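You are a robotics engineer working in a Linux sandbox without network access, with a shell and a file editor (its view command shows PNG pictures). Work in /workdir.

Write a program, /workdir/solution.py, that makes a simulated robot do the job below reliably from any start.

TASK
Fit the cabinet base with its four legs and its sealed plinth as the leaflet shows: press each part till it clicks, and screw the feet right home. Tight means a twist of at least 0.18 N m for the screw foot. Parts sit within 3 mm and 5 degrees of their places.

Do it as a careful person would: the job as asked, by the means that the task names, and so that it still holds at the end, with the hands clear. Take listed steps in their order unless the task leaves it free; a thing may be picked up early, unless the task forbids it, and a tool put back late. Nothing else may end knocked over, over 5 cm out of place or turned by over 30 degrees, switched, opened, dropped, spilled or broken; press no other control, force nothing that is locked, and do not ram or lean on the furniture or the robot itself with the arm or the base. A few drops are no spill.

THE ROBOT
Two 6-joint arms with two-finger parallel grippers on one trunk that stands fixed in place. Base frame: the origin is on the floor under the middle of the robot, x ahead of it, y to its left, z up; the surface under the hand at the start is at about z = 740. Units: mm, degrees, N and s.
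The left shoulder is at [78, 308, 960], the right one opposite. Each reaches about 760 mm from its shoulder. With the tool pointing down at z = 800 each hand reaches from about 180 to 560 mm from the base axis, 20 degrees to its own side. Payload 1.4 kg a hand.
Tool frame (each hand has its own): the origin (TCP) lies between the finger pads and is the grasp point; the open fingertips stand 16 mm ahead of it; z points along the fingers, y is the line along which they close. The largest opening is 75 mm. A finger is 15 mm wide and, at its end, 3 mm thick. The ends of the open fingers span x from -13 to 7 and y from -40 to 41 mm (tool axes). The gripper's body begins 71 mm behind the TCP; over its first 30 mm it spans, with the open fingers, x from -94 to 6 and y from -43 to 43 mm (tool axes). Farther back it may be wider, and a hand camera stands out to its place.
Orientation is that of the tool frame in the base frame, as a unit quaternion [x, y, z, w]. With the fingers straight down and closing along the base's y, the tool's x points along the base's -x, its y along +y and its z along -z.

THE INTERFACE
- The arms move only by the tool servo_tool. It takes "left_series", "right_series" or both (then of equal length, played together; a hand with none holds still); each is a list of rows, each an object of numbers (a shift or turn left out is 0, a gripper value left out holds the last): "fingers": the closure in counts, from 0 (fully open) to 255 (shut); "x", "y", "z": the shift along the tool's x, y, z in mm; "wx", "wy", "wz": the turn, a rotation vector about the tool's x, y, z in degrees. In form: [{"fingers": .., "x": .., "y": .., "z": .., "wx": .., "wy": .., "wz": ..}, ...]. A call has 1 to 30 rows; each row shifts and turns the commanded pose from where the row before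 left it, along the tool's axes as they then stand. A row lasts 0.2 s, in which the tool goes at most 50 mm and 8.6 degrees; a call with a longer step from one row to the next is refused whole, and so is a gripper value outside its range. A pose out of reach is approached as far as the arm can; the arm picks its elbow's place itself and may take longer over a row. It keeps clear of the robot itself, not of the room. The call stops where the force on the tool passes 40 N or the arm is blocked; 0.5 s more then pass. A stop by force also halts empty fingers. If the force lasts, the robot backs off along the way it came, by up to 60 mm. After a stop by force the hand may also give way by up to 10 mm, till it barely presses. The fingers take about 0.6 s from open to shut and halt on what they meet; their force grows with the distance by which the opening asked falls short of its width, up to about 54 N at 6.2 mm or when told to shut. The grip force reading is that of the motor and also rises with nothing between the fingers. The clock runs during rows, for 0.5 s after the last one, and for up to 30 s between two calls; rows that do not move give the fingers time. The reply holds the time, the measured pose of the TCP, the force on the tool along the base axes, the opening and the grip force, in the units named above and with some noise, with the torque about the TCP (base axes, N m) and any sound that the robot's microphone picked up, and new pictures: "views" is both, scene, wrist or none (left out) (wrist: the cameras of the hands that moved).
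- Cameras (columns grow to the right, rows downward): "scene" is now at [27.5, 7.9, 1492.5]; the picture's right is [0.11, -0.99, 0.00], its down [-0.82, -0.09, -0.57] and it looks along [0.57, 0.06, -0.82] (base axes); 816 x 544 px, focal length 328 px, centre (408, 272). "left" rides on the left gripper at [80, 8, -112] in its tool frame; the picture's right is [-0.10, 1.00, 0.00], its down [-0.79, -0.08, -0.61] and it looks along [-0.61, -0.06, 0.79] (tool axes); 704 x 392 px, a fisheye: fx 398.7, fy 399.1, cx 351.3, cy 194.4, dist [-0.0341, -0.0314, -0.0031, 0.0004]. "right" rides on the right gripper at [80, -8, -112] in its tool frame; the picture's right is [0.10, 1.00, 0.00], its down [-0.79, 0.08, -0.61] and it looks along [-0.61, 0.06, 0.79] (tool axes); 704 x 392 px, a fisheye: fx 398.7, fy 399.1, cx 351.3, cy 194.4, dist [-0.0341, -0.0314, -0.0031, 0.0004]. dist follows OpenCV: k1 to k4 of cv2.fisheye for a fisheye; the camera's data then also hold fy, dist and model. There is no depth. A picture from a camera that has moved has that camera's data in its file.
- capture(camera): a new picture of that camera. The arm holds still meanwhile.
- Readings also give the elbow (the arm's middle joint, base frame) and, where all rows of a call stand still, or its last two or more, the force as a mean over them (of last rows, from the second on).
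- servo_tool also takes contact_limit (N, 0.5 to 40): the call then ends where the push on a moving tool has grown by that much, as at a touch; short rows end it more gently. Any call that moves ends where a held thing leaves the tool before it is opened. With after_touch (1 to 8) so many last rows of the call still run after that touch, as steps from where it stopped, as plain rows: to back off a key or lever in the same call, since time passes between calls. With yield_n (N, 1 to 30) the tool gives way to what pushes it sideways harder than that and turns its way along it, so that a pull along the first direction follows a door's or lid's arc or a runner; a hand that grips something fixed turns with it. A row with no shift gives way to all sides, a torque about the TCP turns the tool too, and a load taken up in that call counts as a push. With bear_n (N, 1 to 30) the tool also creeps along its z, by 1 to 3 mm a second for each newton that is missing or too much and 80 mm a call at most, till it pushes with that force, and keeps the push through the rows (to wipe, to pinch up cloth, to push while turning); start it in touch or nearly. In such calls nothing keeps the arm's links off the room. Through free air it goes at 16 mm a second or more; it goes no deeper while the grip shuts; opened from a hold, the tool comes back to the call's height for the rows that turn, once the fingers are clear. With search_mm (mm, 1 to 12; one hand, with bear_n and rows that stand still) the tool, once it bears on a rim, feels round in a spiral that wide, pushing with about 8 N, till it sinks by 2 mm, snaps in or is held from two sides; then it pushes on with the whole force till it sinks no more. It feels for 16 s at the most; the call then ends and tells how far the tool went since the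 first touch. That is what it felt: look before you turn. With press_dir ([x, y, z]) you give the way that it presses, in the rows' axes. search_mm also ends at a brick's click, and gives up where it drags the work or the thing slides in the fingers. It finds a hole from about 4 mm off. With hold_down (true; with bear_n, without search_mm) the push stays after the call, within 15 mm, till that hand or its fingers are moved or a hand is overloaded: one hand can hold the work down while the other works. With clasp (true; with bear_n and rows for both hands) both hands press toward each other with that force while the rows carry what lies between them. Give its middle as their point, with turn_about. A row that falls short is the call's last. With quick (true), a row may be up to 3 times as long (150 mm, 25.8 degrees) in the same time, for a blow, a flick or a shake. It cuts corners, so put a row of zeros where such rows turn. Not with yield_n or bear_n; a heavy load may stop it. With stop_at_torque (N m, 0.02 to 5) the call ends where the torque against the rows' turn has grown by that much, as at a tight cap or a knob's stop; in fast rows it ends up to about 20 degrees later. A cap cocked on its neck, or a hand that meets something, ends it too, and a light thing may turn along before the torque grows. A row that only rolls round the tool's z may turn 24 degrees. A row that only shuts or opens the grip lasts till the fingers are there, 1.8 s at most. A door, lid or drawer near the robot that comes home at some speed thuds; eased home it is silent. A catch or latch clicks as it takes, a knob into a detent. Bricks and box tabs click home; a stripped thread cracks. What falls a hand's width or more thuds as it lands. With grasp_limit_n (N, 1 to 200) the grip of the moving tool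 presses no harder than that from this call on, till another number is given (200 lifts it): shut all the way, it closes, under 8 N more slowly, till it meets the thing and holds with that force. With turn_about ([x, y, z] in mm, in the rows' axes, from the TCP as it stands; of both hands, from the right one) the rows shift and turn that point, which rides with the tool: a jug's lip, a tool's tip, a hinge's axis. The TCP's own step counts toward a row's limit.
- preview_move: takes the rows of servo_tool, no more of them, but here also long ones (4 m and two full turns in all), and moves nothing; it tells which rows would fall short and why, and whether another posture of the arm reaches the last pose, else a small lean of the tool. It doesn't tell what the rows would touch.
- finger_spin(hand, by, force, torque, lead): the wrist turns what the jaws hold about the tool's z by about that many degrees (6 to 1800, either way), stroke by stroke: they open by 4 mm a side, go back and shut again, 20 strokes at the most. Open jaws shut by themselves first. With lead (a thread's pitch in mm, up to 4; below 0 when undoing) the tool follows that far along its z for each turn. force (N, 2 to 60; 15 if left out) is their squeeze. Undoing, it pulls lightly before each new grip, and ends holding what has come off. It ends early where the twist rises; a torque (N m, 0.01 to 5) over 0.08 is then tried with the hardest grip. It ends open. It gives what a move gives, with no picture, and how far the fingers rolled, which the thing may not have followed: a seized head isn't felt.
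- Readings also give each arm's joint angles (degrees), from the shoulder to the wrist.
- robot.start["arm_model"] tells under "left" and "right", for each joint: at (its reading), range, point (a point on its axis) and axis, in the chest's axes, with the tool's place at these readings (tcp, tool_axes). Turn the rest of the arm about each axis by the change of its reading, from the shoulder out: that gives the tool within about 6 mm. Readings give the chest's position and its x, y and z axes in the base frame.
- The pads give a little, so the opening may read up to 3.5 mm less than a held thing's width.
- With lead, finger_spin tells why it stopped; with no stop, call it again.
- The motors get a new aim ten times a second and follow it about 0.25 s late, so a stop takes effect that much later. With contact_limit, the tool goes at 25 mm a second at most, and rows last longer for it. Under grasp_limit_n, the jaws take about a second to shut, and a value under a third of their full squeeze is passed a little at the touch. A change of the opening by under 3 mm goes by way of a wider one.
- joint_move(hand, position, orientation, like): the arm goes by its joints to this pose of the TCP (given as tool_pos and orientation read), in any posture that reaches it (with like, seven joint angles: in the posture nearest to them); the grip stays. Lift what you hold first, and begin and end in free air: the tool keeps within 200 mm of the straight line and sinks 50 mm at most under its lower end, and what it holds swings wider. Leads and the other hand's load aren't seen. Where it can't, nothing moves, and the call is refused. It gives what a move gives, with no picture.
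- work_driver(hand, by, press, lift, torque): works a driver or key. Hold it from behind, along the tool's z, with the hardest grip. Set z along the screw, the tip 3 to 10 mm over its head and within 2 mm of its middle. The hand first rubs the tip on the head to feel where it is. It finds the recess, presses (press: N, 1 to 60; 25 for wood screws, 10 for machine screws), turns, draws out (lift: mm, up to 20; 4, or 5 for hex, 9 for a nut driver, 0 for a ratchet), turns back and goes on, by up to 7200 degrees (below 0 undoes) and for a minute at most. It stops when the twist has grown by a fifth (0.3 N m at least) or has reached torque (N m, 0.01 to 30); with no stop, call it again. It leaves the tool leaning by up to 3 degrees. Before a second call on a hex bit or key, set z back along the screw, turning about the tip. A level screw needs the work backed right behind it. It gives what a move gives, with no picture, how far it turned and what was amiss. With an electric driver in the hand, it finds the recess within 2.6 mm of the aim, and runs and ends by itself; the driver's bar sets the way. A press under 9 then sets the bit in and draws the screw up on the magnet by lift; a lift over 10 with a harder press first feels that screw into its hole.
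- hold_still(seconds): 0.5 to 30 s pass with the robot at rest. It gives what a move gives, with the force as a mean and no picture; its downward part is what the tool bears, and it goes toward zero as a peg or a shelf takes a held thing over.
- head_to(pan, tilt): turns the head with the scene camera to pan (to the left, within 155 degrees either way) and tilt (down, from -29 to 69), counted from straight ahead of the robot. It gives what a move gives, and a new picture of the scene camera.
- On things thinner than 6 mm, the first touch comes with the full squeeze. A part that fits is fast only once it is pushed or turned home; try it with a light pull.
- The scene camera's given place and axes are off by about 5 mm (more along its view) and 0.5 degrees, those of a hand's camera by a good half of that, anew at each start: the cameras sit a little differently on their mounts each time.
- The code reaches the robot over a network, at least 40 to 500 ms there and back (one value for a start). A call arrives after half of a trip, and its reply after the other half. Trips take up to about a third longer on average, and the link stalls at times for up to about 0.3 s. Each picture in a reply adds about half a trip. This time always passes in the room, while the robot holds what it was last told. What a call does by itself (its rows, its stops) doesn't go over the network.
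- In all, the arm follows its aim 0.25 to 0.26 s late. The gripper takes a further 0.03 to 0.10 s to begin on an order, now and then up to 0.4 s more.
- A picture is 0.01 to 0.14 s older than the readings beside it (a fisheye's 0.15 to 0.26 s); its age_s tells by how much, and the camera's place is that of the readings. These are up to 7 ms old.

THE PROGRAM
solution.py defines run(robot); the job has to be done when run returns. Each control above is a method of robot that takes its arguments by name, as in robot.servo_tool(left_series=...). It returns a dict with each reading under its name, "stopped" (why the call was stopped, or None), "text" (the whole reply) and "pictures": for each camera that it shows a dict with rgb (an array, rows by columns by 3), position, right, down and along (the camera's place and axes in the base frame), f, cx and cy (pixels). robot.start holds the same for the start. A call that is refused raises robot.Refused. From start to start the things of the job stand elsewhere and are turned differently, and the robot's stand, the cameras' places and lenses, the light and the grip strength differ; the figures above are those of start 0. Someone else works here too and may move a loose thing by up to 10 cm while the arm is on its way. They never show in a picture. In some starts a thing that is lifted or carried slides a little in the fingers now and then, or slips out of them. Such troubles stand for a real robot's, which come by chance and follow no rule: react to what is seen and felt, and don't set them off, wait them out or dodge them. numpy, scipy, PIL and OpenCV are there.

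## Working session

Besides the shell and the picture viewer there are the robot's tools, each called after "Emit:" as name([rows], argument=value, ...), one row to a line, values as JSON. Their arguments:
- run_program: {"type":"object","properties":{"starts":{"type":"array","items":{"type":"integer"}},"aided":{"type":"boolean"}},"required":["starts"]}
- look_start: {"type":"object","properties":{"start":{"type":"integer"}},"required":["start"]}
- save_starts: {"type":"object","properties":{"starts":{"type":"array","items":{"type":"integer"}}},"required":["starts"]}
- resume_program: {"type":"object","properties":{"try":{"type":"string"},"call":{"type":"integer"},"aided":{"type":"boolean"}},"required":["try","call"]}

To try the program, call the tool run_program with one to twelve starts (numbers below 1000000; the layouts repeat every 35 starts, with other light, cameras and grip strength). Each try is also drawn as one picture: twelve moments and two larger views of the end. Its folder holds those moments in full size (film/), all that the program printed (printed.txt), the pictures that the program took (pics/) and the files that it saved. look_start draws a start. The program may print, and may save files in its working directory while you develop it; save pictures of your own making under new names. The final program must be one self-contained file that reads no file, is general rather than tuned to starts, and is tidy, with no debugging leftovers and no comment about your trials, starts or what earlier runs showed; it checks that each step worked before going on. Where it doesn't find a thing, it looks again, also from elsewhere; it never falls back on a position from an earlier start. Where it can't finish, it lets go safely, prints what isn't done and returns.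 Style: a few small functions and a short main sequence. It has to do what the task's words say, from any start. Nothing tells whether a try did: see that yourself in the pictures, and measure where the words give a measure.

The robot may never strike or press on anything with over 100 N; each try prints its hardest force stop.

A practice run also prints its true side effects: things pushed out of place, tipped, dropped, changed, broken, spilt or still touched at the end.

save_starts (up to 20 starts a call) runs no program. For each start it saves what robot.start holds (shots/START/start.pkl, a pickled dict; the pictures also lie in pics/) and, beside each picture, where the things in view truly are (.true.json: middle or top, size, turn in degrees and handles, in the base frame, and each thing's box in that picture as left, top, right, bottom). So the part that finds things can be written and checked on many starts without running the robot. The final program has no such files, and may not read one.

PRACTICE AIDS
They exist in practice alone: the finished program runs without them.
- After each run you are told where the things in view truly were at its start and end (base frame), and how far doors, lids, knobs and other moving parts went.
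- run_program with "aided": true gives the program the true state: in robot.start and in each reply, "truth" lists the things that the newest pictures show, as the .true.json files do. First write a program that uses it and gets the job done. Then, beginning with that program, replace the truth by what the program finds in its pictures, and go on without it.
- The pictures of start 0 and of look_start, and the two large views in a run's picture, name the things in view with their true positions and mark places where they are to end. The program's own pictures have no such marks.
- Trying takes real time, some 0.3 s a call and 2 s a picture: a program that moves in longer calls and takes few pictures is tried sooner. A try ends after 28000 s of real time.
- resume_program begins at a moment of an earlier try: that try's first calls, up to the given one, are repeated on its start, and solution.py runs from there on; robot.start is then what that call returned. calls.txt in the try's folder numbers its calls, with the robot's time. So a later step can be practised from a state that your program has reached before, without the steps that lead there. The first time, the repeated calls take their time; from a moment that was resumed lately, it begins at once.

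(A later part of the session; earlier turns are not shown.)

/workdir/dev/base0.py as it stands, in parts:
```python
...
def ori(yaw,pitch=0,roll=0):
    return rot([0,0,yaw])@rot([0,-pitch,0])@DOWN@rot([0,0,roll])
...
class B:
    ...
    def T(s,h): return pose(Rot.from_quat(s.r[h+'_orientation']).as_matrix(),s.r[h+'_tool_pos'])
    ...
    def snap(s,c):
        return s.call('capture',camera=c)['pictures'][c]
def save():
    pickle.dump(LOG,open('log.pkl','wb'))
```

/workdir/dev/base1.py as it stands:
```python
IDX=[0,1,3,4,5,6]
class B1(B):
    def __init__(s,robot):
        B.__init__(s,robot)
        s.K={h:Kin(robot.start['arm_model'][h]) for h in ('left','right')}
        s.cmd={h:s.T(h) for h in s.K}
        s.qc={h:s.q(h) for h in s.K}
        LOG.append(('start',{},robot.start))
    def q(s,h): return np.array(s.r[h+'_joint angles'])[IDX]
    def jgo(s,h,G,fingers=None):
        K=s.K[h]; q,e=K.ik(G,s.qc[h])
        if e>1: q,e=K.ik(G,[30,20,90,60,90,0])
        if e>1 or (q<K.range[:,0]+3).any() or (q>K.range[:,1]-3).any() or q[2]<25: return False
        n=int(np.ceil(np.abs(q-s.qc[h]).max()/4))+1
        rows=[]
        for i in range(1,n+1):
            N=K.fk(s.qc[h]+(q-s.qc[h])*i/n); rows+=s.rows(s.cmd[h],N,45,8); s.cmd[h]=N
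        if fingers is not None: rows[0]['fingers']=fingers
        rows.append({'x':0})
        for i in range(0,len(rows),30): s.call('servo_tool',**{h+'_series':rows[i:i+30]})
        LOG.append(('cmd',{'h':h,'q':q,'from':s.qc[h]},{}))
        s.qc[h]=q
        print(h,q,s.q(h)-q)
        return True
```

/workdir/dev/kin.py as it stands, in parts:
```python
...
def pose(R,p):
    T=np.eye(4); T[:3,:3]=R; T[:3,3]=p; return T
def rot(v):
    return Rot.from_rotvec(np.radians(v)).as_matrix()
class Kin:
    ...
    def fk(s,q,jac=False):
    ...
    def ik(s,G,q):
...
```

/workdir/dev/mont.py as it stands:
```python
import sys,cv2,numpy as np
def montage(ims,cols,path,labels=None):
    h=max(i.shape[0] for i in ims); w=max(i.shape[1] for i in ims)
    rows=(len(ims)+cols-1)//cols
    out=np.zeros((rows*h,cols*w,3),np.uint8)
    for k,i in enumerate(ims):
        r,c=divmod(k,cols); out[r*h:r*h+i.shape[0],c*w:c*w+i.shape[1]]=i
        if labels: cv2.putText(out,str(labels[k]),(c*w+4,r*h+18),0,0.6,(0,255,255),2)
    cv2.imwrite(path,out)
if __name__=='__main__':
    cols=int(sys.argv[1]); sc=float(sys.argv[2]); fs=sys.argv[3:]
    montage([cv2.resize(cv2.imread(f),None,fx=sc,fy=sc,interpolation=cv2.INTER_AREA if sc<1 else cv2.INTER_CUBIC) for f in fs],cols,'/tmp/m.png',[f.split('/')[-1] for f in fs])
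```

```bash
cd /workdir; cat > dev/v0.py <<'E'
import sys; sys.path.insert(0,'/workdir/dev')
from kin import *
import cv2,pickle
from scipy.ndimage import map_coordinates
from scipy.optimize import least_squares
np.set_printoptions(precision=2,suppress=True,linewidth=200)
inv=np.linalg.inv
def rvec(R): return np.degrees(Rot.from_matrix(R).as_rotvec())
def ap(T,P): return np.asarray(P)@T[:3,:3].T+T[:3,3]
class View:
    def __init__(s,p):
        s.rgb=p['rgb']; s.f=np.array([p['f'],p.get('fy',p['f'])]); s.c=np.array([p['cx'],p['cy']]); s.k=p.get('dist')
        s.T=pose(Rot.from_matrix(np.c_[p['right'],p['down'],p['along']]).as_matrix(),p['position'])
    def px(s,P):
        r=np.hypot(P[...,0],P[...,1])+1e-9
        if s.k is None: return P[...,:2]/P[...,2:]*s.f+s.c
        t=np.arctan2(r,P[...,2]); t=np.minimum(t,1.3); d=t*np.polyval(np.r_[s.k[::-1],1],t*t)
        return P[...,:2]*(d/r)[...,None]*s.f+s.c
    def proj(s,P): return s.px(ap(inv(s.T),P))
    def ray(s,uv):
        m=(np.asarray(uv,float)-s.c)/s.f
        if s.k is None: v=np.concatenate([m,np.ones_like(m[...,:1])],-1); return v/np.linalg.norm(v,axis=-1,keepdims=True)
        d=np.linalg.norm(m,axis=-1,keepdims=True)+1e-9; t=d.copy()
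        for i in range(20): t=d/np.polyval(np.r_[s.k[::-1],1],t*t)
        return np.concatenate([m/d*np.sin(t),np.cos(t)],-1)
    def hit(s,uv,z):
        d=s.ray(uv)@s.T[:3,:3].T; return s.T[:3,3]+d*((z-s.T[2,3])/d[...,2:])
def samp(im,uv):
    sh=uv.shape[:-1]; uv=uv.reshape(-1,uv.shape[-2],2).astype(np.float32)
    return cv2.remap(im,uv[...,0],uv[...,1],cv2.INTER_LINEAR,borderMode=cv2.BORDER_REPLICATE).reshape(sh+im.shape[2:])
def poly(c,step):
    P=[];D=[]
    for a,b in zip(c,np.roll(c,-1,0)):
        n=max(2,int(np.linalg.norm(b-a)/step))
        for t in (np.arange(n)+.5)/n: P.append(a+(b-a)*t); D.append((b-a)/np.linalg.norm(b-a))
    return np.array(P),np.array(D)
def rect(x0,x1,y0,y1,step=8): return poly(np.array([[x0,y0,0],[x1,y0,0],[x1,y1,0],[x0,y1,0.]]),step)
def circ(x,y,r,n=16):
    a=np.arange(n)*2*np.pi/n; return np.c_[x+r*np.cos(a),y+r*np.sin(a),0*a],np.c_[-np.sin(a),np.cos(a),0*a]
def normals(v,M,P,D):
    u=v.px(ap(M,P)); t=v.px(ap(M,P+D*.2))-u; t/=np.linalg.norm(t,axis=1)[:,None]+1e-9
    return u,np.c_[-t[:,1],t[:,0]]
def fit(v,M,P,D,S,mask,coarse=True):
    g=v.rgb[...,0].astype(np.float32); g=(g/255)**2.2*255
    H,W=g.shape
    def ok(u): return (u[...,0]>3)&(u[...,0]<W-4)&(u[...,1]>3)&(u[...,1]<H-4)&(samp(mask,u)<.5)
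    if coarse:
        gb=cv2.GaussianBlur(g,(0,0),3); best=(-1e9,M)
        for a in np.arange(-8,8.1,.8):
            for b in np.arange(-8,8.1,.8):
              for c in (-3,0,3):
                N=pose(rot([a,b,c]),0)@M; u,n=normals(v,N,P,D)
                sc=(np.clip(S*(samp(gb,u-4*n)-samp(gb,u+4*n)),-60,60)*ok(u)).sum()
                if sc>best[0]: best=(sc,N)
        M=best[1]
    for rg in (14,14,8,5,3,3):
        u,n=normals(v,M,P,D); o=np.arange(-rg-1,rg+1.1,.5)
        pr=samp(cv2.GaussianBlur(g,(0,0),.8),u[:,None]+o[None,:,None]*n[:,None])
        gr=(pr[:,:-4]-pr[:,4:])*S[:,None]; o=o[2:-2]
        k=np.clip(gr.argmax(1),1,len(o)-2); i=np.arange(len(k))
        a,b,c=gr[i,k-1],gr[i,k],gr[i,k+1]
        d=o[k]+.25*np.clip((a-c)/(a-2*b+c-1e-6),-2,2); tg=u+d[:,None]*n
        m=ok(u)&ok(tg)&(b>15)
        if m.sum()<20: return M,9,m,None
        def res(x): return ((v.px(ap(pose(rot(x[:3]),x[3:])@M,P[m]))-tg[m])*n[m]).sum(1)
        r=least_squares(lambda x:np.r_[res(x),x*.02],np.zeros(6),loss='cauchy',f_scale=max(.4,rg/7))
        M=pose(rot(r.x[:3]),r.x[3:])@M
    return M,np.median(np.abs(res(r.x*0))),m,r.jac.T@r.jac
def Tof(r,h): return pose(Rot.from_quat(r[h+'_orientation']).as_matrix(),r[h+'_tool_pos'])
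def shots(run):
    L=pickle.load(open(run+'/log.pkl','rb')); out=[]; r={}
    for n,k,x in L:
        r={**r,**x}
        if n=='cmd': c=k
        if n=='capture' and k['camera']!='scene':
            h=k['camera']; out.append(dict(h=h,v=View(x['pictures'][h]),r=r,qc=c['q'],q0=c['from'],q=np.array(r[h+'_joint angles'])[[0,1,3,4,5,6]],w=r[h+'_grip_width']))
    return L[0][2],out
def masks(S):
    out={}
    for h in ('left','right'):
        for o in (0,1):
            a=np.stack([s['v'].rgb.mean(2) for s in S if s['h']==h and (s['w']>30)==o]).max(0)
            out[h,o]=cv2.dilate(cv2.morphologyEx((a<95).astype(np.uint8),cv2.MORPH_OPEN,np.ones((3,3))),np.ones((11,11))).astype(np.float32)
    return out
E
cat > dev/t1.py <<'E'
from v0 import *
from mont import montage
st,S=shots('runs/005_start15'); MK=masks(S)
t=st['truth'][0]; TP=pose(rot([0,0,t['yaw']]),np.array(t['centre'])+[0,0,9])
P,D=rect(-160,160,-140,140); Sg=np.ones(len(P))
ims=[];acc=[]
for s in S:
    v=s['v']; mk=MK[s['h'],s['w']>30]
    M,e,m,_=fit(v,inv(v.T)@TP,P,D,Sg,mk)
    if e<.25:
        X,Y=np.meshgrid(np.arange(-170,170.1,.5),np.arange(150,-150.1,-.5)); u=v.px(ap(M,np.stack([X,Y,0*X],-1)))
        a=samp(v.rgb,u).astype(np.float32); a[(samp(mk,u)>0)|(u[...,1]<0)|(u[...,1]>391)]=np.nan; acc.append(a)
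    im=v.rgb[...,::-1].copy(); im[mk>0,0]=120
    for u in v.px(ap(M,P[m])): cv2.circle(im,tuple(int(x) for x in u),2,(0,0,255),-1)
    for u in v.proj(ap(TP,P)): cv2.circle(im,tuple(int(x) for x in u),1,(0,255,0),-1)
    ims.append(cv2.resize(im[::-1,::-1],None,fx=.7,fy=.7))
    print(round(e,2),end=' ')
A=np.nanmedian(acc,0); cv2.imwrite('/tmp/a.png',A[...,::-1])
g=(A[...,0]/255)**2.2; 
n,l,stt,c=cv2.connectedComponentsWithStats((g<.53*np.nanmedian(g)).astype(np.uint8))
for a,b in zip(stt,c):
    if a[4]>300: print(b[0]/2-170,150-b[1]/2,a[2]/2,a[3]/2,np.sqrt(a[4]/np.pi))
montage(ims[:3]+ims[26:29],3,'/tmp/m.png')
E
python3 dev/t1.py 2>&1 | tail -20
```

```text
[ WARN:0@12.956] global loadsave.cpp:1063 imwrite_ Unsupported depth image for selected encoder is fallbacked to CV_8U.
0.13 0.06 0.07 0.09 0.15 0.08 0.1 0.08 0.08 0.07 0.1 0.09 0.21 0.1 0.07 0.22 0.08 0.08 0.08 0.08 0.12 0.12 0.09 0.09 0.09 0.16 0.1 0.09 0.07 0.09 0.11 0.07 0.07 0.09 0.11 0.07 0.08 0.1 0.09 0.08 0.08 0.06 0.05 0.06 0.06 0.07 0.07 0.07 0.09 0.05 0.07 0.08 0.3910734294464646 -6.404720997983105 322.5 282.5 326.3898913241036
-2.1189687454990747 -6.605790004320909 340.5 300.5 124.3791734110595
-1.0670644731837342 124.15457398250285 300.5 18.0 81.82110685035668
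-115.00679758308158 45.00604229607251 14.5 14.5 14.516237276018515
115.01508295625945 45.00301659125189 14.5 14.5 14.527197064122632
-19.806209850107052 -19.761241970021416 12.0 13.5 12.192240025845548
-5.933234421364972 -20.12908011869436 11.5 13.0 10.357143990692485
7.201388888888886 -19.73888888888888 11.0 13.5 10.704744696916627
18.314917127071823 -19.915745856353595 11.0 13.5 10.734438914006276
-115.08620689655172 -100.15649867374006 15.5 15.5 15.492115871712882
115.12415654520919 -100.08771929824562 15.5 15.5 15.35798247369064
```

View /tmp/m.png

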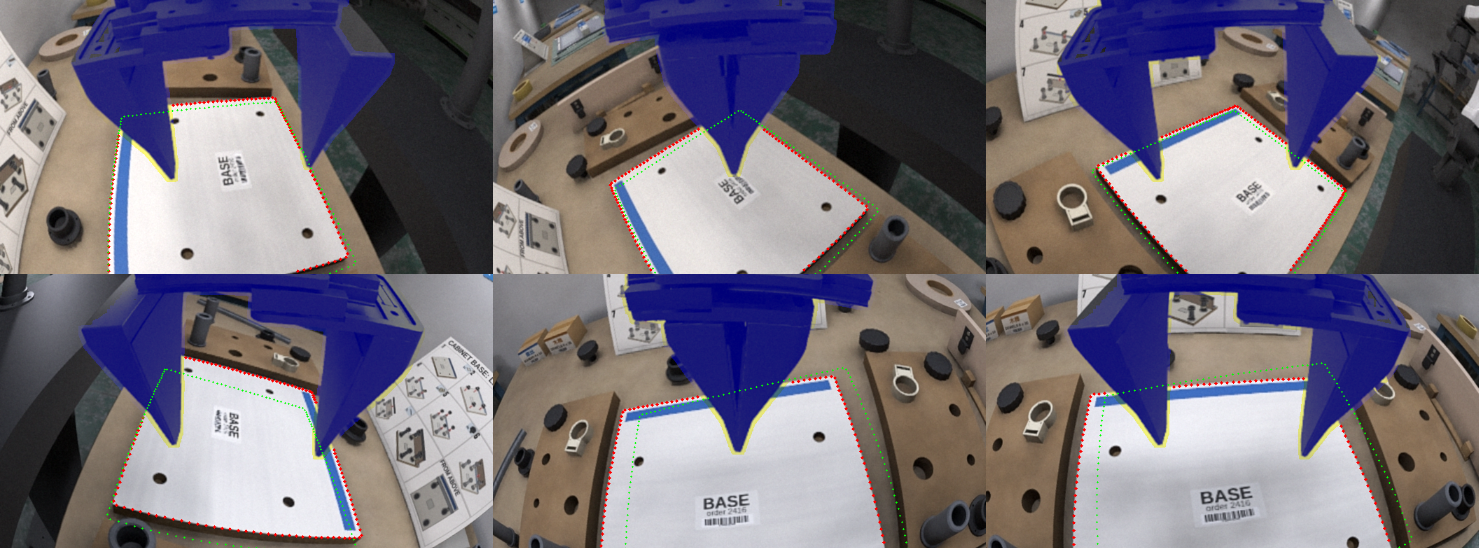

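```bash
cd /workdir; cat > dev/t2.py <<'E'
from v0 import *
parts=[rect(-160,160,-140,140)+(1,),rect(-150,150,115,133)+(-1,)]+[circ(x,y,7.4)+(-1,) for x in(-115,115) for y in (45,-100)]
P=np.vstack([p[0] for p in parts]);D=np.vstack([p[1] for p in parts]);Sg=np.concatenate([[p[2]]*len(p[0]) for p in parts])
out={}
for k in (6,15,29):
  st,S=shots(f'runs/005_start{k}'); MK=masks(S)
  t=st['truth'][0]; TP=pose(rot([0,0,t['yaw']]),np.array(t['centre'])+[0,0,9]); L=[]
  for s in S:
    v=s['v']; mk=MK[s['h'],s['w']>30]
    M,e,m,H=fit(v,inv(v.T)@TP,P,D,Sg,mk)
    if e<.3: L.append(dict(h=s['h'],M=M,H=H,q=s['q'],qc=s['qc'],q0=s['q0'],T=Tof(s['r'],s['h']),C=v.T,F=s['r'][s['h']+'_force'],Tq=s['r'][s['h']+'_torque'],w=s['w']))
  print(k,len(L)); out[k]=(st['arm_model'],TP,L)
pickle.dump(out,open('dev/cal.pkl','wb'))
E
python3 dev/t2.py
cat > dev/t3.py <<'E'
from v0 import *
out=pickle.load(open('dev/cal.pkl','rb'))
def X(x): return pose(rot(x[:3]),x[3:])
def grav(K,q):
    T,J,P,A=K.fk(q,True)
    com=[(P[1]+P[2])/2,(P[2]+P[3])/2,(P[3]+P[4])/2,P[5],T[:3,3]-T[:3,2]*90-T[:3,0]*35]; ms=[1.4,1.0,.45,.4,.6]
    return np.array([sum(A[j]@np.cross(com[i]-P[j],[0,0,-9.81e-3*ms[i]]) for i in range(max(0,j-1),5)) for j in range(6)])
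for k,(am,TP,L) in out.items():
  K={h:Kin(am[h]) for h in am}
  for s in L:
      s['q'],_=K[s['h']].ik(s['T'],s['q']); s['g']=grav(K[s['h']],s['q']); s['dir']=np.tanh((s['qc']-s['q0'])/1.)
  mount={h:[inv(s['T'])@s['C'] for s in L if s['h']==h] for h in K}
  mount={h:pose(Rot.from_matrix([m[:3,:3] for m in v]).mean().as_matrix(),np.mean([m[:3,3] for m in v],0)) for h,v in mount.items()}
  if k==6: print([ (m[:3,3],rvec(m[:3,:3])) for m in mount.values()]); print(np.array([s['g'] for s in L[:6]]))
  for use in ([0,0,0,0],[1,0,0,0],[1,1,0,0],[1,0,1,0],[1,1,1,0],[1,1,1,1]):
    def errs(x):
        E=[];TPx=pose(rot([0,0,x[2]])@TP[:3,:3],TP[:3,3]+[x[0],x[1],0])
        for s in L:
            p=x[3:].reshape(2,-1,6)[int(s['h']=='right')]
            q=s['q']+p[0]+use[0]*p[2]*s['g']+use[1]*p[3]*s['dir']+use[2]*p[4]*np.tanh(s['g']/.05)+use[3]*p[5]*(s['q']-[30,20,90,60,90,0])/57
            C=K[s['h']].fk(q)@mount[s['h']]@X(p[1]); d=inv(C)@TPx@inv(s['M'])
            E.append(np.r_[rvec(d[:3,:3]),d[:3,3]])
        return np.array(E)
    W=[np.linalg.cholesky(inv(inv(s['H'])*.3+np.diag([.05]*3+[.2]*3)**2)).T for s in L]
    pr=np.r_[2,2,3,np.tile(np.r_[[.3]*6,[3]*3,[.4]*3,[.5]*6,[1]*6,[1]*6,[1]*6],2)]
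    r=least_squares(lambda x:np.r_[np.concatenate([w@e for w,e in zip(W,errs(x))]),x*pr],np.zeros(75),loss='soft_l1',max_nfev=6)
    print(k,use,round(r.cost),np.sqrt((errs(r.x)**2).mean(0)))
    if sum(use)>=3: print(r.x[:3]); print(np.hstack(r.x[3:].reshape(2,-1,6)))
E
time python3 dev/t3.py
```

```text
6 52
15 52
29 52
[(array([  81.25,    7.97, -111.09]), array([-28.48, -31.38,  91.76])), (array([  80.73,   -8.07, -111.82]), array([-30.56, -27.74,  81.06]))]
[[ 0.    6.2   5.31  0.51 -0.07 -0.01]
 [ 0.    9.9   5.02  0.34  0.06  0.01]
 [ 0.    9.5   4.86  0.05  0.2  -0.02]
 [ 0.    8.21  5.    0.23  0.2  -0.01]
 [ 0.    5.78  5.16  0.79 -0.02 -0.02]
 [ 0.    6.92  5.09  0.62  0.17 -0.02]]
6 [0, 0, 0, 0] 1973 [0.73 0.52 0.61 5.58 6.93 3.22]
6 [1, 0, 0, 0] 4217 [0.99 1.39 2.31 7.9  8.08 3.87]
6 [1, 1, 0, 0] 4160 [0.99 1.39 2.33 7.86 7.94 3.72]
6 [1, 0, 1, 0] 3875 [0.99 1.23 2.08 7.86 7.88 4.14]
6 [1, 1, 1, 0] 4193 [0.84 1.33 2.29 8.25 8.5  4.09]
[-0.01  0.02  0.06]
[[ 0.19 -0.02 -0.02 -0.01 -0.01 -0.13 -0.08  0.03  0.07  0.11  0.06 -0.05]
 [-0.03 -0.1   0.09  0.    0.01  0.    0.01 -0.03 -0.04 -0.01  0.01  0.  ]
 [ 0.   -0.01 -0.1  -0.   -0.    0.    0.    0.05  0.34  0.03 -0.    0.  ]
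 [-0.03  0.01  0.01 -0.03  0.01 -0.02 -0.1  -0.12  0.04  0.04  0.04 -0.  ]
 [ 0.   -0.02 -0.02 -0.01 -0.01  0.01  0.    0.03  0.07  0.1  -0.03  0.  ]
 [ 0.   -0.   -0.   -0.   -0.   -0.    0.    0.    0.    0.    0.    0.  ]]
6 [1, 1, 1, 1] 4314 [0.96 1.44 2.4  7.94 8.04 3.79]
[-0.    0.01  0.04]
[[ 0.12 -0.01 -0.01 -0.   -0.01 -0.08 -0.05  0.02  0.05  0.07  0.04 -0.02]
 [-0.02 -0.06  0.05 -0.    0.01 -0.    0.01 -0.02 -0.02 -0.01  0.01  0.  ]
 [-0.   -0.03 -0.06 -0.    0.    0.   -0.    0.08  0.24  0.02 -0.    0.  ]
 [-0.01  0.    0.   -0.02 -0.   -0.01 -0.05 -0.07  0.03  0.02  0.01 -0.  ]
 [ 0.   -0.01 -0.01 -0.   -0.    0.   -0.    0.02  0.05  0.07 -0.02  0.  ]
 [ 0.01  0.01 -0.01 -0.    0.   -0.01 -0.02 -0.01  0.01  0.    0.01 -0.01]]
15 [0, 0, 0, 0] 1883 [0.76 0.62 0.88 5.05 5.   3.09]
15 [1, 0, 0, 0] 2864 [1.28 0.98 1.15 5.65 6.35 3.48]
15 [1, 1, 0, 0] 3525 [1.58 1.11 1.52 5.46 6.43 3.71]
15 [1, 0, 1, 0] 2987 [1.31 0.93 1.19 4.97 5.97 4.01]
15 [1, 1, 1, 0] 3443 [1.58 1.07 1.52 5.36 6.09 3.68]
[-0.11 -0.   -0.14]
[[-0.29 -0.06  0.05  0.27  0.53 -0.19 -0.34  0.04  0.01  0.19  0.8  -0.32]
 [ 0.    0.08  0.32 -0.01  0.04 -0.05  0.   -0.22 -0.41 -0.06  0.06  0.01]
 [ 0.   -0.13  0.22  0.1   0.03  0.    0.    0.1   0.08  0.06  0.02  0.  ]
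 [-0.12  0.06 -0.02  0.03  0.   -0.16 -0.14 -0.03  0.05  0.06 -0.09  0.15]
 [ 0.   -0.06  0.05  0.26  0.2   0.05 -0.    0.04  0.01  0.18  0.1   0.01]
 [-0.    0.   -0.   -0.   -0.   -0.    0.    0.    0.    0.    0.    0.  ]]
15 [1, 1, 1, 1] 3445 [1.61 1.13 1.61 5.37 5.65 3.73]
[-0.1   0.   -0.12]
[[-0.25 -0.06  0.05  0.27  0.52 -0.2  -0.36  0.04  0.01  0.19  0.8  -0.32]
 [-0.01  0.07  0.33 -0.01  0.04 -0.05  0.   -0.21 -0.41 -0.06  0.06  0.01]
 [ 0.   -0.13  0.22  0.09  0.03  0.   -0.    0.09  0.04  0.05  0.02  0.  ]
 [-0.11  0.09 -0.05  0.03 -0.01 -0.14 -0.11 -0.03  0.07  0.07 -0.1   0.14]
 [ 0.   -0.06  0.05  0.27  0.18  0.05  0.    0.04  0.01  0.17  0.11  0.01]
 [-0.04  0.05 -0.04 -0.02 -0.05 -0.11 -0.11 -0.03  0.03 -0.01 -0.03  0.04]]
29 [0, 0, 0, 0] 519 [0.28 0.22 0.24 1.8  1.97 0.76]
29 [1, 0, 0, 0] 1729 [0.52 0.49 0.97 4.04 3.95 1.76]
29 [1, 1, 0, 0] 1192 [0.59 0.44 0.65 3.38 3.02 0.89]
29 [1, 0, 1, 0] 1000 [0.41 0.32 0.46 2.78 2.93 1.14]
29 [1, 1, 1, 0] 1179 [0.61 0.43 0.65 3.31 2.9  0.95]
[ 0.02 -0.08  0.77]
[[ 0.03 -0.03  0.    0.11  0.53 -0.88  0.48 -0.07 -0.01 -0.29  0.54 -0.17]
 [ 0.21 -0.23  0.72  0.08  0.01 -0.04 -0.21  0.05 -0.34  0.06 -0.07 -0.04]
 [-0.    0.01  0.03  0.08  0.    0.    0.    0.04 -0.06 -0.    0.03  0.  ]
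 [-0.14 -0.08 -0.01 -0.05 -0.02 -0.02 -0.08  0.01  0.06 -0.12 -0.1   0.18]
 [-0.   -0.03  0.    0.12  0.09  0.05 -0.   -0.07 -0.01 -0.21  0.19  0.02]
 [-0.   -0.   -0.    0.    0.    0.    0.    0.    0.    0.    0.    0.  ]]
29 [1, 1, 1, 1] 1160 [0.6  0.44 0.64 3.39 2.92 0.88]
[ 0.01 -0.08  0.77]
[[ 0.02 -0.03  0.    0.12  0.53 -0.88  0.45 -0.07 -0.01 -0.28  0.54 -0.17]
 [ 0.19 -0.23  0.72  0.07  0.01 -0.04 -0.21  0.05 -0.34  0.06 -0.07 -0.04]
 [-0.    0.01  0.03  0.07  0.    0.   -0.    0.04 -0.06 -0.01  0.03  0.  ]
 [-0.15 -0.08 -0.01 -0.04 -0.02 -0.01 -0.09  0.02  0.05 -0.11 -0.09  0.15]
 [ 0.   -0.03  0.    0.13  0.09  0.05 -0.   -0.07 -0.01 -0.21  0.15  0.03]
 [ 0.    0.04  0.01 -0.04 -0.01 -0.1   0.14  0.09  0.06 -0.11 -0.05  0.04]]
real	0m49.829s
user	0m57.850s
sys	0m0.048s
```

```bash
cd /workdir; cat >> dev/v0.py <<'E'
def gn(f,x,n,it=3,c=2):
    for i in range(it):
        r=f(x); J=np.array([(f(x+1e-3*e)-r)/1e-3 for e in np.eye(len(x))]).T
        d=0*x; w=np.ones(len(r))
        for j in range(8):
            d=-np.linalg.solve(J.T@(J*w[:,None]),J.T@(r*w)); w[:n]=1/np.sqrt(1+((r+J@d)[:n]/c)**2)
        x=x+d
    return x,(w*f(x)**2).sum(),np.sqrt(np.diag(inv(J.T@(J*w[:,None]))))
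E
python3 - <<'E'
s=open('dev/t3.py').read()
s=s[:s.index("    r=least_squares")]+'''    x,cost,sd=gn(lambda x:np.r_[np.concatenate([w@e for w,e in zip(W,errs(x))]),x*pr],np.zeros(75),6*len(L))
    print(k,use,round(cost),np.sqrt((errs(x)**2).mean(0)))
    if sum(use)>=4: print(x[:3]); print(np.hstack(x[3:].reshape(2,-1,6)))
print(np.hstack(sd[3:].reshape(2,-1,6)))
'''
open('dev/t3.py','w').write(s)
E
export OMP_NUM_THREADS=1; time python3 dev/t3.py | tail -n +8
```

```text
6 [0, 0, 0, 0] 1017 [0.11 0.15 0.15 1.13 1.02 0.62]
6 [1, 0, 0, 0] 828 [0.12 0.16 0.12 1.11 0.99 0.58]
6 [1, 1, 0, 0] 441 [0.11 0.11 0.06 0.77 0.79 0.35]
6 [1, 0, 1, 0] 822 [0.12 0.16 0.12 1.1  1.   0.56]
6 [1, 1, 1, 0] 436 [0.11 0.1  0.07 0.76 0.79 0.33]
6 [1, 1, 1, 1] 365 [0.11 0.1  0.06 0.67 0.78 0.35]
[-3.11 -2.24 -1.14]
[[ 1.05 -0.36 -1.43 -0.23  0.75 -3.73 -1.03  2.48 -5.28  3.69 -0.41 -0.85]
 [-0.12  0.17  0.25 -1.19  4.68 -2.08 -0.26 -0.   -0.01 -0.21  0.02  5.59]
 [ 0.    0.03  0.33 -0.02  0.49  0.14  0.   -0.1   0.7  -0.05  0.14 -0.13]
 [-0.16 -0.06 -0.02 -0.03 -0.06 -0.05 -0.18 -0.07 -0.01 -0.02 -0.03 -0.01]
 [ 0.   -0.03 -0.13  0.13  0.05  0.24  0.    0.22 -0.47  0.74  0.12 -0.55]
 [ 0.21  0.15 -0.12 -0.35  0.24  0.07 -0.67  0.6   0.38  0.38  0.31 -0.2 ]]
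15 [0, 0, 0, 0] 1698 [0.54 0.42 0.75 2.58 1.76 2.81]
15 [1, 0, 0, 0] 1507 [0.52 0.42 0.74 2.66 1.8  2.8 ]
15 [1, 1, 0, 0] 1177 [0.52 0.44 0.72 2.66 1.65 2.67]
15 [1, 0, 1, 0] 1485 [0.5  0.39 0.69 2.83 1.84 2.81]
15 [1, 1, 1, 0] 1136 [0.5  0.41 0.66 2.84 1.68 2.67]
15 [1, 1, 1, 1] 1060 [0.5  0.41 0.66 2.83 1.67 2.65]
[-3.76 -1.56  0.28]
[[-0.03  0.94 -0.59  1.05  0.65  0.26  0.56  2.59 -2.68  2.99  3.51 -1.33]
 [-0.18  0.23  0.35 -3.68  1.77 -7.67 -0.7  -0.01 -0.03 -0.    0.53  2.03]
 [ 0.   -0.05  0.03  0.53  0.86 -0.02  0.   -0.15  0.23 -1.    0.94 -0.13]
 [-0.19 -0.02  0.02 -0.01 -0.08 -0.04 -0.16 -0.    0.01 -0.04 -0.02 -0.05]
 [ 0.    0.09 -0.05  0.46  0.09 -0.01  0.    0.23 -0.24  0.55  0.03 -0.39]
 [-0.15  0.52  0.2   0.36  0.67 -0.02 -0.61  0.43  0.19 -0.4   0.73 -0.09]]
29 [0, 0, 0, 0] 972 [0.2  0.15 0.18 1.08 1.45 0.69]
29 [1, 0, 0, 0] 873 [0.2  0.16 0.18 1.06 1.49 0.57]
29 [1, 1, 0, 0] 579 [0.16 0.12 0.13 0.87 1.19 0.41]
29 [1, 0, 1, 0] 861 [0.2  0.16 0.18 1.08 1.5  0.57]
29 [1, 1, 1, 0] 568 [0.15 0.12 0.13 0.87 1.19 0.41]
29 [1, 1, 1, 1] 546 [0.15 0.13 0.12 0.84 1.16 0.39]
[2.26 1.44 0.34]
[[-0.25  1.05 -5.44  0.73  0.54 -3.19  0.65 -0.37  1.97 -1.35  1.09  0.15]
 [ 0.16  0.21  0.13  1.35  0.78 -2.05 -0.36 -0.09 -0.16  1.94 -1.45 -0.14]
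 [ 0.   -0.02  0.99 -0.61 -0.17  0.03  0.    0.05 -0.42  0.24  0.36 -0.03]
 [-0.16 -0.13 -0.04 -0.02 -0.05 -0.02 -0.16 -0.04  0.01 -0.01 -0.04 -0.04]
 [ 0.    0.09 -0.49  0.15  0.07 -0.04  0.   -0.03  0.18  0.1   0.07  0.03]
 [-0.23  0.55  0.22 -0.36  0.33 -0.1   0.05 -0.08 -0.04 -0.25  0.17  0.03]]
[[0.05 1.1  1.16 0.22 0.02 0.32 0.05 1.05 1.24 0.13 0.02 0.32]
 [0.04 0.2  0.25 0.7  0.29 0.36 0.04 0.2  0.25 0.71 0.35 0.45]
 [2.   0.07 0.14 0.22 0.79 1.99 2.   0.06 0.16 0.26 0.79 1.99]
 [0.01 0.01 0.02 0.02 0.02 0.02 0.01 0.01 0.02 0.02 0.01 0.02]
 [1.   0.96 0.96 0.19 0.04 0.15 1.   0.96 0.96 0.05 0.04 0.14]
 [0.09 0.5  0.09 0.16 0.44 0.03 0.1  0.37 0.1  0.18 0.45 0.04]]
real	0m31.260s
user	0m31.052s
sys	0m0.061s
```

```bash
cd /workdir; cat > dev/t4.py <<'E'
exec(open('dev/t3.py').read().split("for k,(am")[0])
for k,(am,TP,L) in out.items():
  for h in am:
    K=Kin(am[h]); A=[];B=[];G=[];Dr=[]
    for s in L:
      if s['h']!=h: continue
      q,_=K.ik(s['T'],s['q']); T,J,_,_=K.fk(q,True)
      A.append(q-s['qc']); B.append(J[:3].T@s['F']/1000+J[3:].T@s['Tq']/200); G.append(grav(K,q)); Dr.append(s['qc']-s['q0'])
    A=np.array(A);B=np.array(B);Dr=np.array(Dr);G=np.array(G)
    f=[np.polyfit(A[:,j],B[:,j],1) for j in range(6)]
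    print(k,h,'Kp',np.array([57.3*a[0] for a in f]),'q0',np.array([-a[1]/a[0] for a in f]),'rms',np.array([np.std(B[:,j]-np.polyval(f[j],A[:,j])) for j in range(6)]))
    print('    lag+',np.array([A[Dr[:,j]>2,j].mean() for j in range(6)]),'lag-',np.array([A[Dr[:,j]<-2,j].mean() for j in range(6)]),'sd',np.array([A[Dr[:,j]>2,j].std() for j in range(6)]))
    print('    tau+',np.array([B[Dr[:,j]>2,j].mean() for j in range(6)]),'tau-',np.array([B[Dr[:,j]<-2,j].mean() for j in range(6)]))
E
python3 dev/t4.py; python3 -c "
import cv2,glob,sys
sys.path.insert(0,'dev')
from mont import *
ims=[cv2.imread(sorted(glob.glob(f'runs/005_start{k}/pics/*scene.png'))[1]) for k in (6,29)]
montage(ims,2,'/tmp/m.png')"
```

```text
6 left Kp [ -7.07 -21.69  41.93 -43.08   1.9    7.7 ] q0 [ 0.19  0.41 -0.15  0.28  0.28  0.05] rms [0.24 0.38 0.71 0.59 0.1  0.09]
    lag+ [-0.45 -0.73 -0.45 -0.24 -0.58 -0.47] lag- [0.07 0.84 0.6  0.47 0.28 0.33] sd [0.09 0.47 0.23 0.59 0.12 0.15]
    tau+ [ 0.08  0.41 -0.72  0.69 -0.03 -0.07] tau- [ 0.03 -0.16  1.01 -0.5  -0.    0.03]
6 right Kp [ 31.91 -17.52  67.13 -39.73  -0.35   4.48] q0 [ 0.08  0.3   0.27 -0.31 -0.23  0.22] rms [0.23 0.3  0.53 0.51 0.09 0.08]
    lag+ [-0.2  -0.74 -0.34 -0.54 -0.58 -0.48] lag- [0.31 0.76 0.63 0.29 0.47 0.33] sd [0.1  0.14 0.23 0.32 0.1  0.16]
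    tau+ [-0.16  0.25 -0.89  0.33  0.02 -0.06] tau- [ 0.13 -0.15  0.56 -0.62 -0.01  0.01]
15 left Kp [ 18.05 -19.6   46.18 -23.8   -1.56   6.07] q0 [-0.18  0.1  -0.04  0.34 -0.38 -0.01] rms [0.2  0.25 0.5  0.42 0.09 0.07]
    lag+ [-0.23 -0.76 -0.43 -0.48 -0.59 -0.39] lag- [0.26 0.57 0.86 0.44 0.29 0.46] sd [0.13 0.2  0.17 0.24 0.14 0.21]
    tau+ [-0.04  0.28 -0.42  0.33 -0.01 -0.05] tau- [ 0.16 -0.17  0.84 -0.04 -0.02  0.06]
15 right Kp [ 20.94  -7.28  43.25 -31.16  -6.49   4.53] q0 [ 0.06 -0.06  0.33 -0.26 -0.12 -0.03] rms [0.22 0.24 0.38 0.32 0.1  0.06]
    lag+ [-0.3  -0.8  -0.33 -0.69 -0.57 -0.53] lag- [0.31 0.58 0.86 0.25 0.32 0.34] sd [0.12 0.27 0.33 0.23 0.11 0.15]
    tau+ [-0.11  0.08 -0.56  0.29  0.04 -0.05] tau- [ 0.09 -0.13  0.47 -0.33 -0.04  0.04]
29 left Kp [ 18.46 -15.19  59.09 -43.69  -3.15   6.03] q0 [ 0.11  0.44 -0.07  0.09  0.35  0.22] rms [0.28 0.28 0.45 0.47 0.13 0.1 ]
    lag+ [-0.31 -0.69 -0.57 -0.32 -0.48 -0.29] lag- [0.3  0.8  0.55 0.53 0.5  0.49] sd [0.1  0.18 0.21 0.2  0.17 0.14]
    tau+ [-0.16  0.3  -0.58  0.41  0.07 -0.06] tau- [ 0.11 -0.07  0.66 -0.26 -0.03  0.04]
29 right Kp [  6.23 -13.03  45.19 -31.16   0.12   5.21] q0 [  0.26   0.88  -0.14   0.15 -11.39   0.47] rms [0.25 0.32 0.5  0.47 0.08 0.06]
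    lag+ [-0.27 -0.56 -0.56 -0.56 -0.33 -0.37] lag- [0.42 0.89 0.74 0.44 0.58 0.75] sd [0.09 0.28 0.25 0.38 0.14 0.21]
    tau+ [-0.12  0.37 -0.58  0.45  0.03 -0.08] tau- [ 0.05 -0.11  0.81 -0.18  0.02  0.03]
```

View /tmp/m.png

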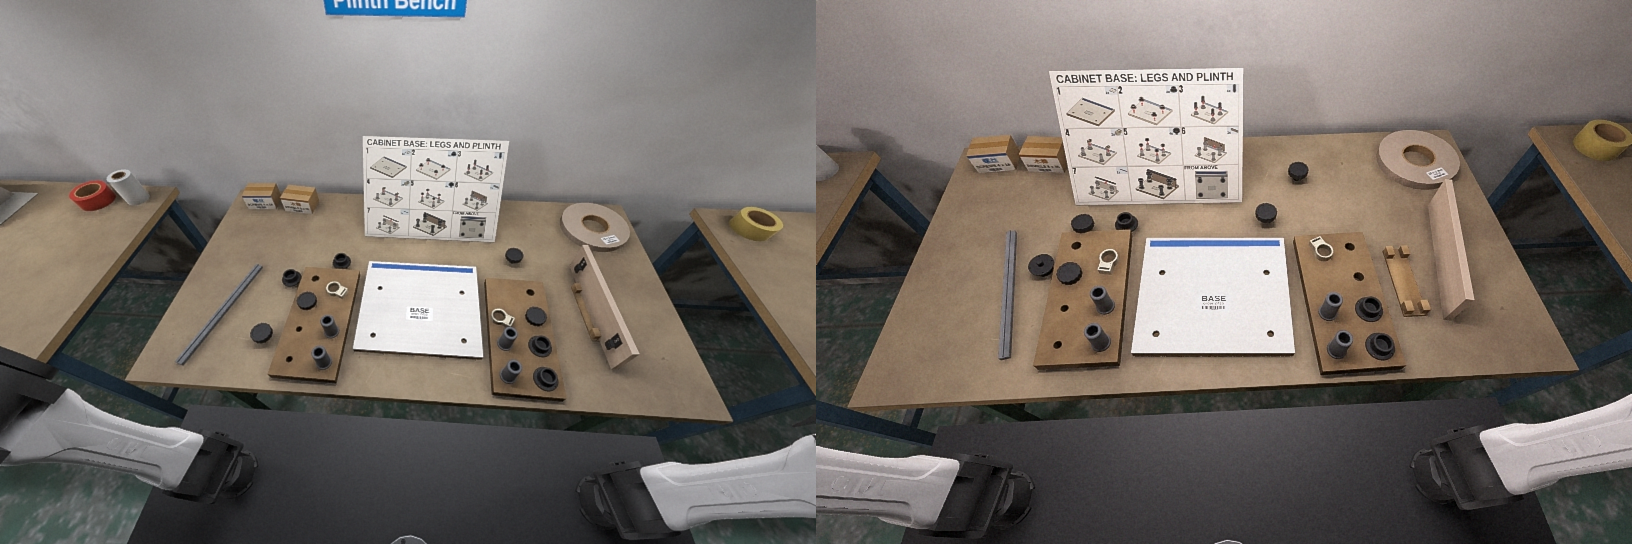

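```bash
cd /workdir; sed -i 's/^        print(h,q,s.q(h)-q)$//' dev/base1.py; cat dev/base0.py dev/kin.py dev/base1.py > solution.py; cat >> solution.py <<'E'
def run(robot):
    b=B1(robot)
    def go(h,p,R,f=None):
        if not b.jgo(h,pose(R,p),f): print('no',h,p)
    go('right',[400,-200,1000],ori(0))
    go('left',[330,330,1000],ori(-90,20))
    go('right',[400,-130,900],ori(0))
    go('left',[380,70,1000],ori(-90,55)); b.snap('left')
    go('left',[400,0,950],ori(-90,55)); b.snap('left')
    go('left',[340,90,1020],ori(-90,55))
    go('right',[340,-150,900],ori(90)); b.snap('left')
    go('right',[340,-150,900],ori(90),255); b.snap('left')
    go('right',[340,-150,900],ori(-70),130); b.snap('left')
    print(b.r['right_grip_width'])
    go('right',[300,-350,1000],ori(0),255)
    go('left',[330,330,1000],ori(0,0))
    # strip end-on
    go('left',[340,468,860],ori(0,30))
    go('left',[315,468,800],ori(0,40)); b.snap('left')
    go('left',[315,468,785],ori(0,48)); b.snap('left')
    go('left',[340,468,860],ori(0,30))
    go('left',[330,330,1000],ori(0,0))
    # pressing
    for p,R in (([340,-80,790],ori(30)),([480,-80,790],ori(30)),([480,-80,790],ori(30,35)),([400,-80,790],ori(110,30))):
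        go('right',np.array(p)+[0,0,80],R,255);go('right',p,R,255)
        for i in range(22):
            G=b.cmd['right'].copy(); G[2,3]-=3; b.jgo('right',G)
            if b.r['stopped'] or np.linalg.norm(b.r['right_force'])>27: break
        go('right',np.array(p)+[0,0,80],R,255)
    save()
E
```

```text
(no output)
```

Emit:
run_program(starts=[29], aided=true)

```text
start 29: the program ran to its end; ended at 194 s after 121 calls; force stops 0; side effects: none; picture: runs/006_start29/film.png
truly, at the start (base frame, mm): cabinet base panel middle [436.0, 5.0, 749.0], turned -93.0 degrees; plinth clip middle [512.0, 234.0, 773.0], turned 80.0 degrees; plinth clip middle [519.0, -239.0, 773.0], turned -66.0 degrees; plinth board middle [503.0, -519.0, 786.0], turned -13.0 degrees; leg socket middle [519.0, 386.0, 757.0], turned -24.0 degrees; leg tube middle [325.0, 230.0, 786.0], turned -90.0 degrees; screw foot middle [485.0, 315.0, 762.0], turned -90.0 degrees; leg socket middle [289.0, -313.0, 771.0], turned -89.0 degrees; leg tube middle [287.0, -228.0, 786.0], turned -89.0 degrees; screw foot middle [634.0, -128.0, 759.0], turned 160.0 degrees; leg socket middle [633.0, 209.0, 757.0], turned 13.0 degrees; leg tube middle [405.0, 230.0, 786.0], turned -90.0 degrees; screw foot middle [623.0, 307.0, 760.0], turned -154.0 degrees; leg socket middle [369.0, -311.0, 771.0], turned -89.0 degrees; leg tube middle [367.0, -226.0, 786.0], turned -89.0 degrees; screw foot middle [772.0, -226.0, 759.0], turned -69.0 degrees
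truly, at the end (base frame, mm): cabinet base panel middle [436.0, 5.0, 749.0], turned -93.0 degrees; plinth clip middle [512.0, 234.0, 773.0], turned 80.0 degrees; plinth clip middle [519.0, -239.0, 773.0], turned -66.0 degrees; plinth board middle [503.0, -519.0, 786.0], turned -13.0 degrees; leg socket middle [519.0, 386.0, 757.0], turned -24.0 degrees; leg tube middle [325.0, 230.0, 786.0], turned -90.0 degrees; screw foot middle [485.0, 315.0, 762.0], turned -90.0 degrees; leg socket middle [289.0, -313.0, 771.0], turned -89.0 degrees; leg tube middle [287.0, -228.0, 786.0], turned -89.0 degrees; screw foot middle [634.0, -128.0, 759.0], turned 160.0 degrees; leg socket middle [633.0, 209.0, 757.0], turned 13.0 degrees; leg tube middle [405.0, 230.0, 786.0], turned -90.0 degrees; screw foot middle [623.0, 307.0, 760.0], turned -154.0 degrees; leg socket middle [369.0, -311.0, 771.0], turned -89.0 degrees; leg tube middle [367.0, -226.0, 786.0], turned -89.0 degrees; screw foot middle [772.0, -226.0, 759.0], turned -69.0 degrees
no right [400, -200, 1000]
36.9
no right [480 -80 870]
no right [480 -80 870]
```

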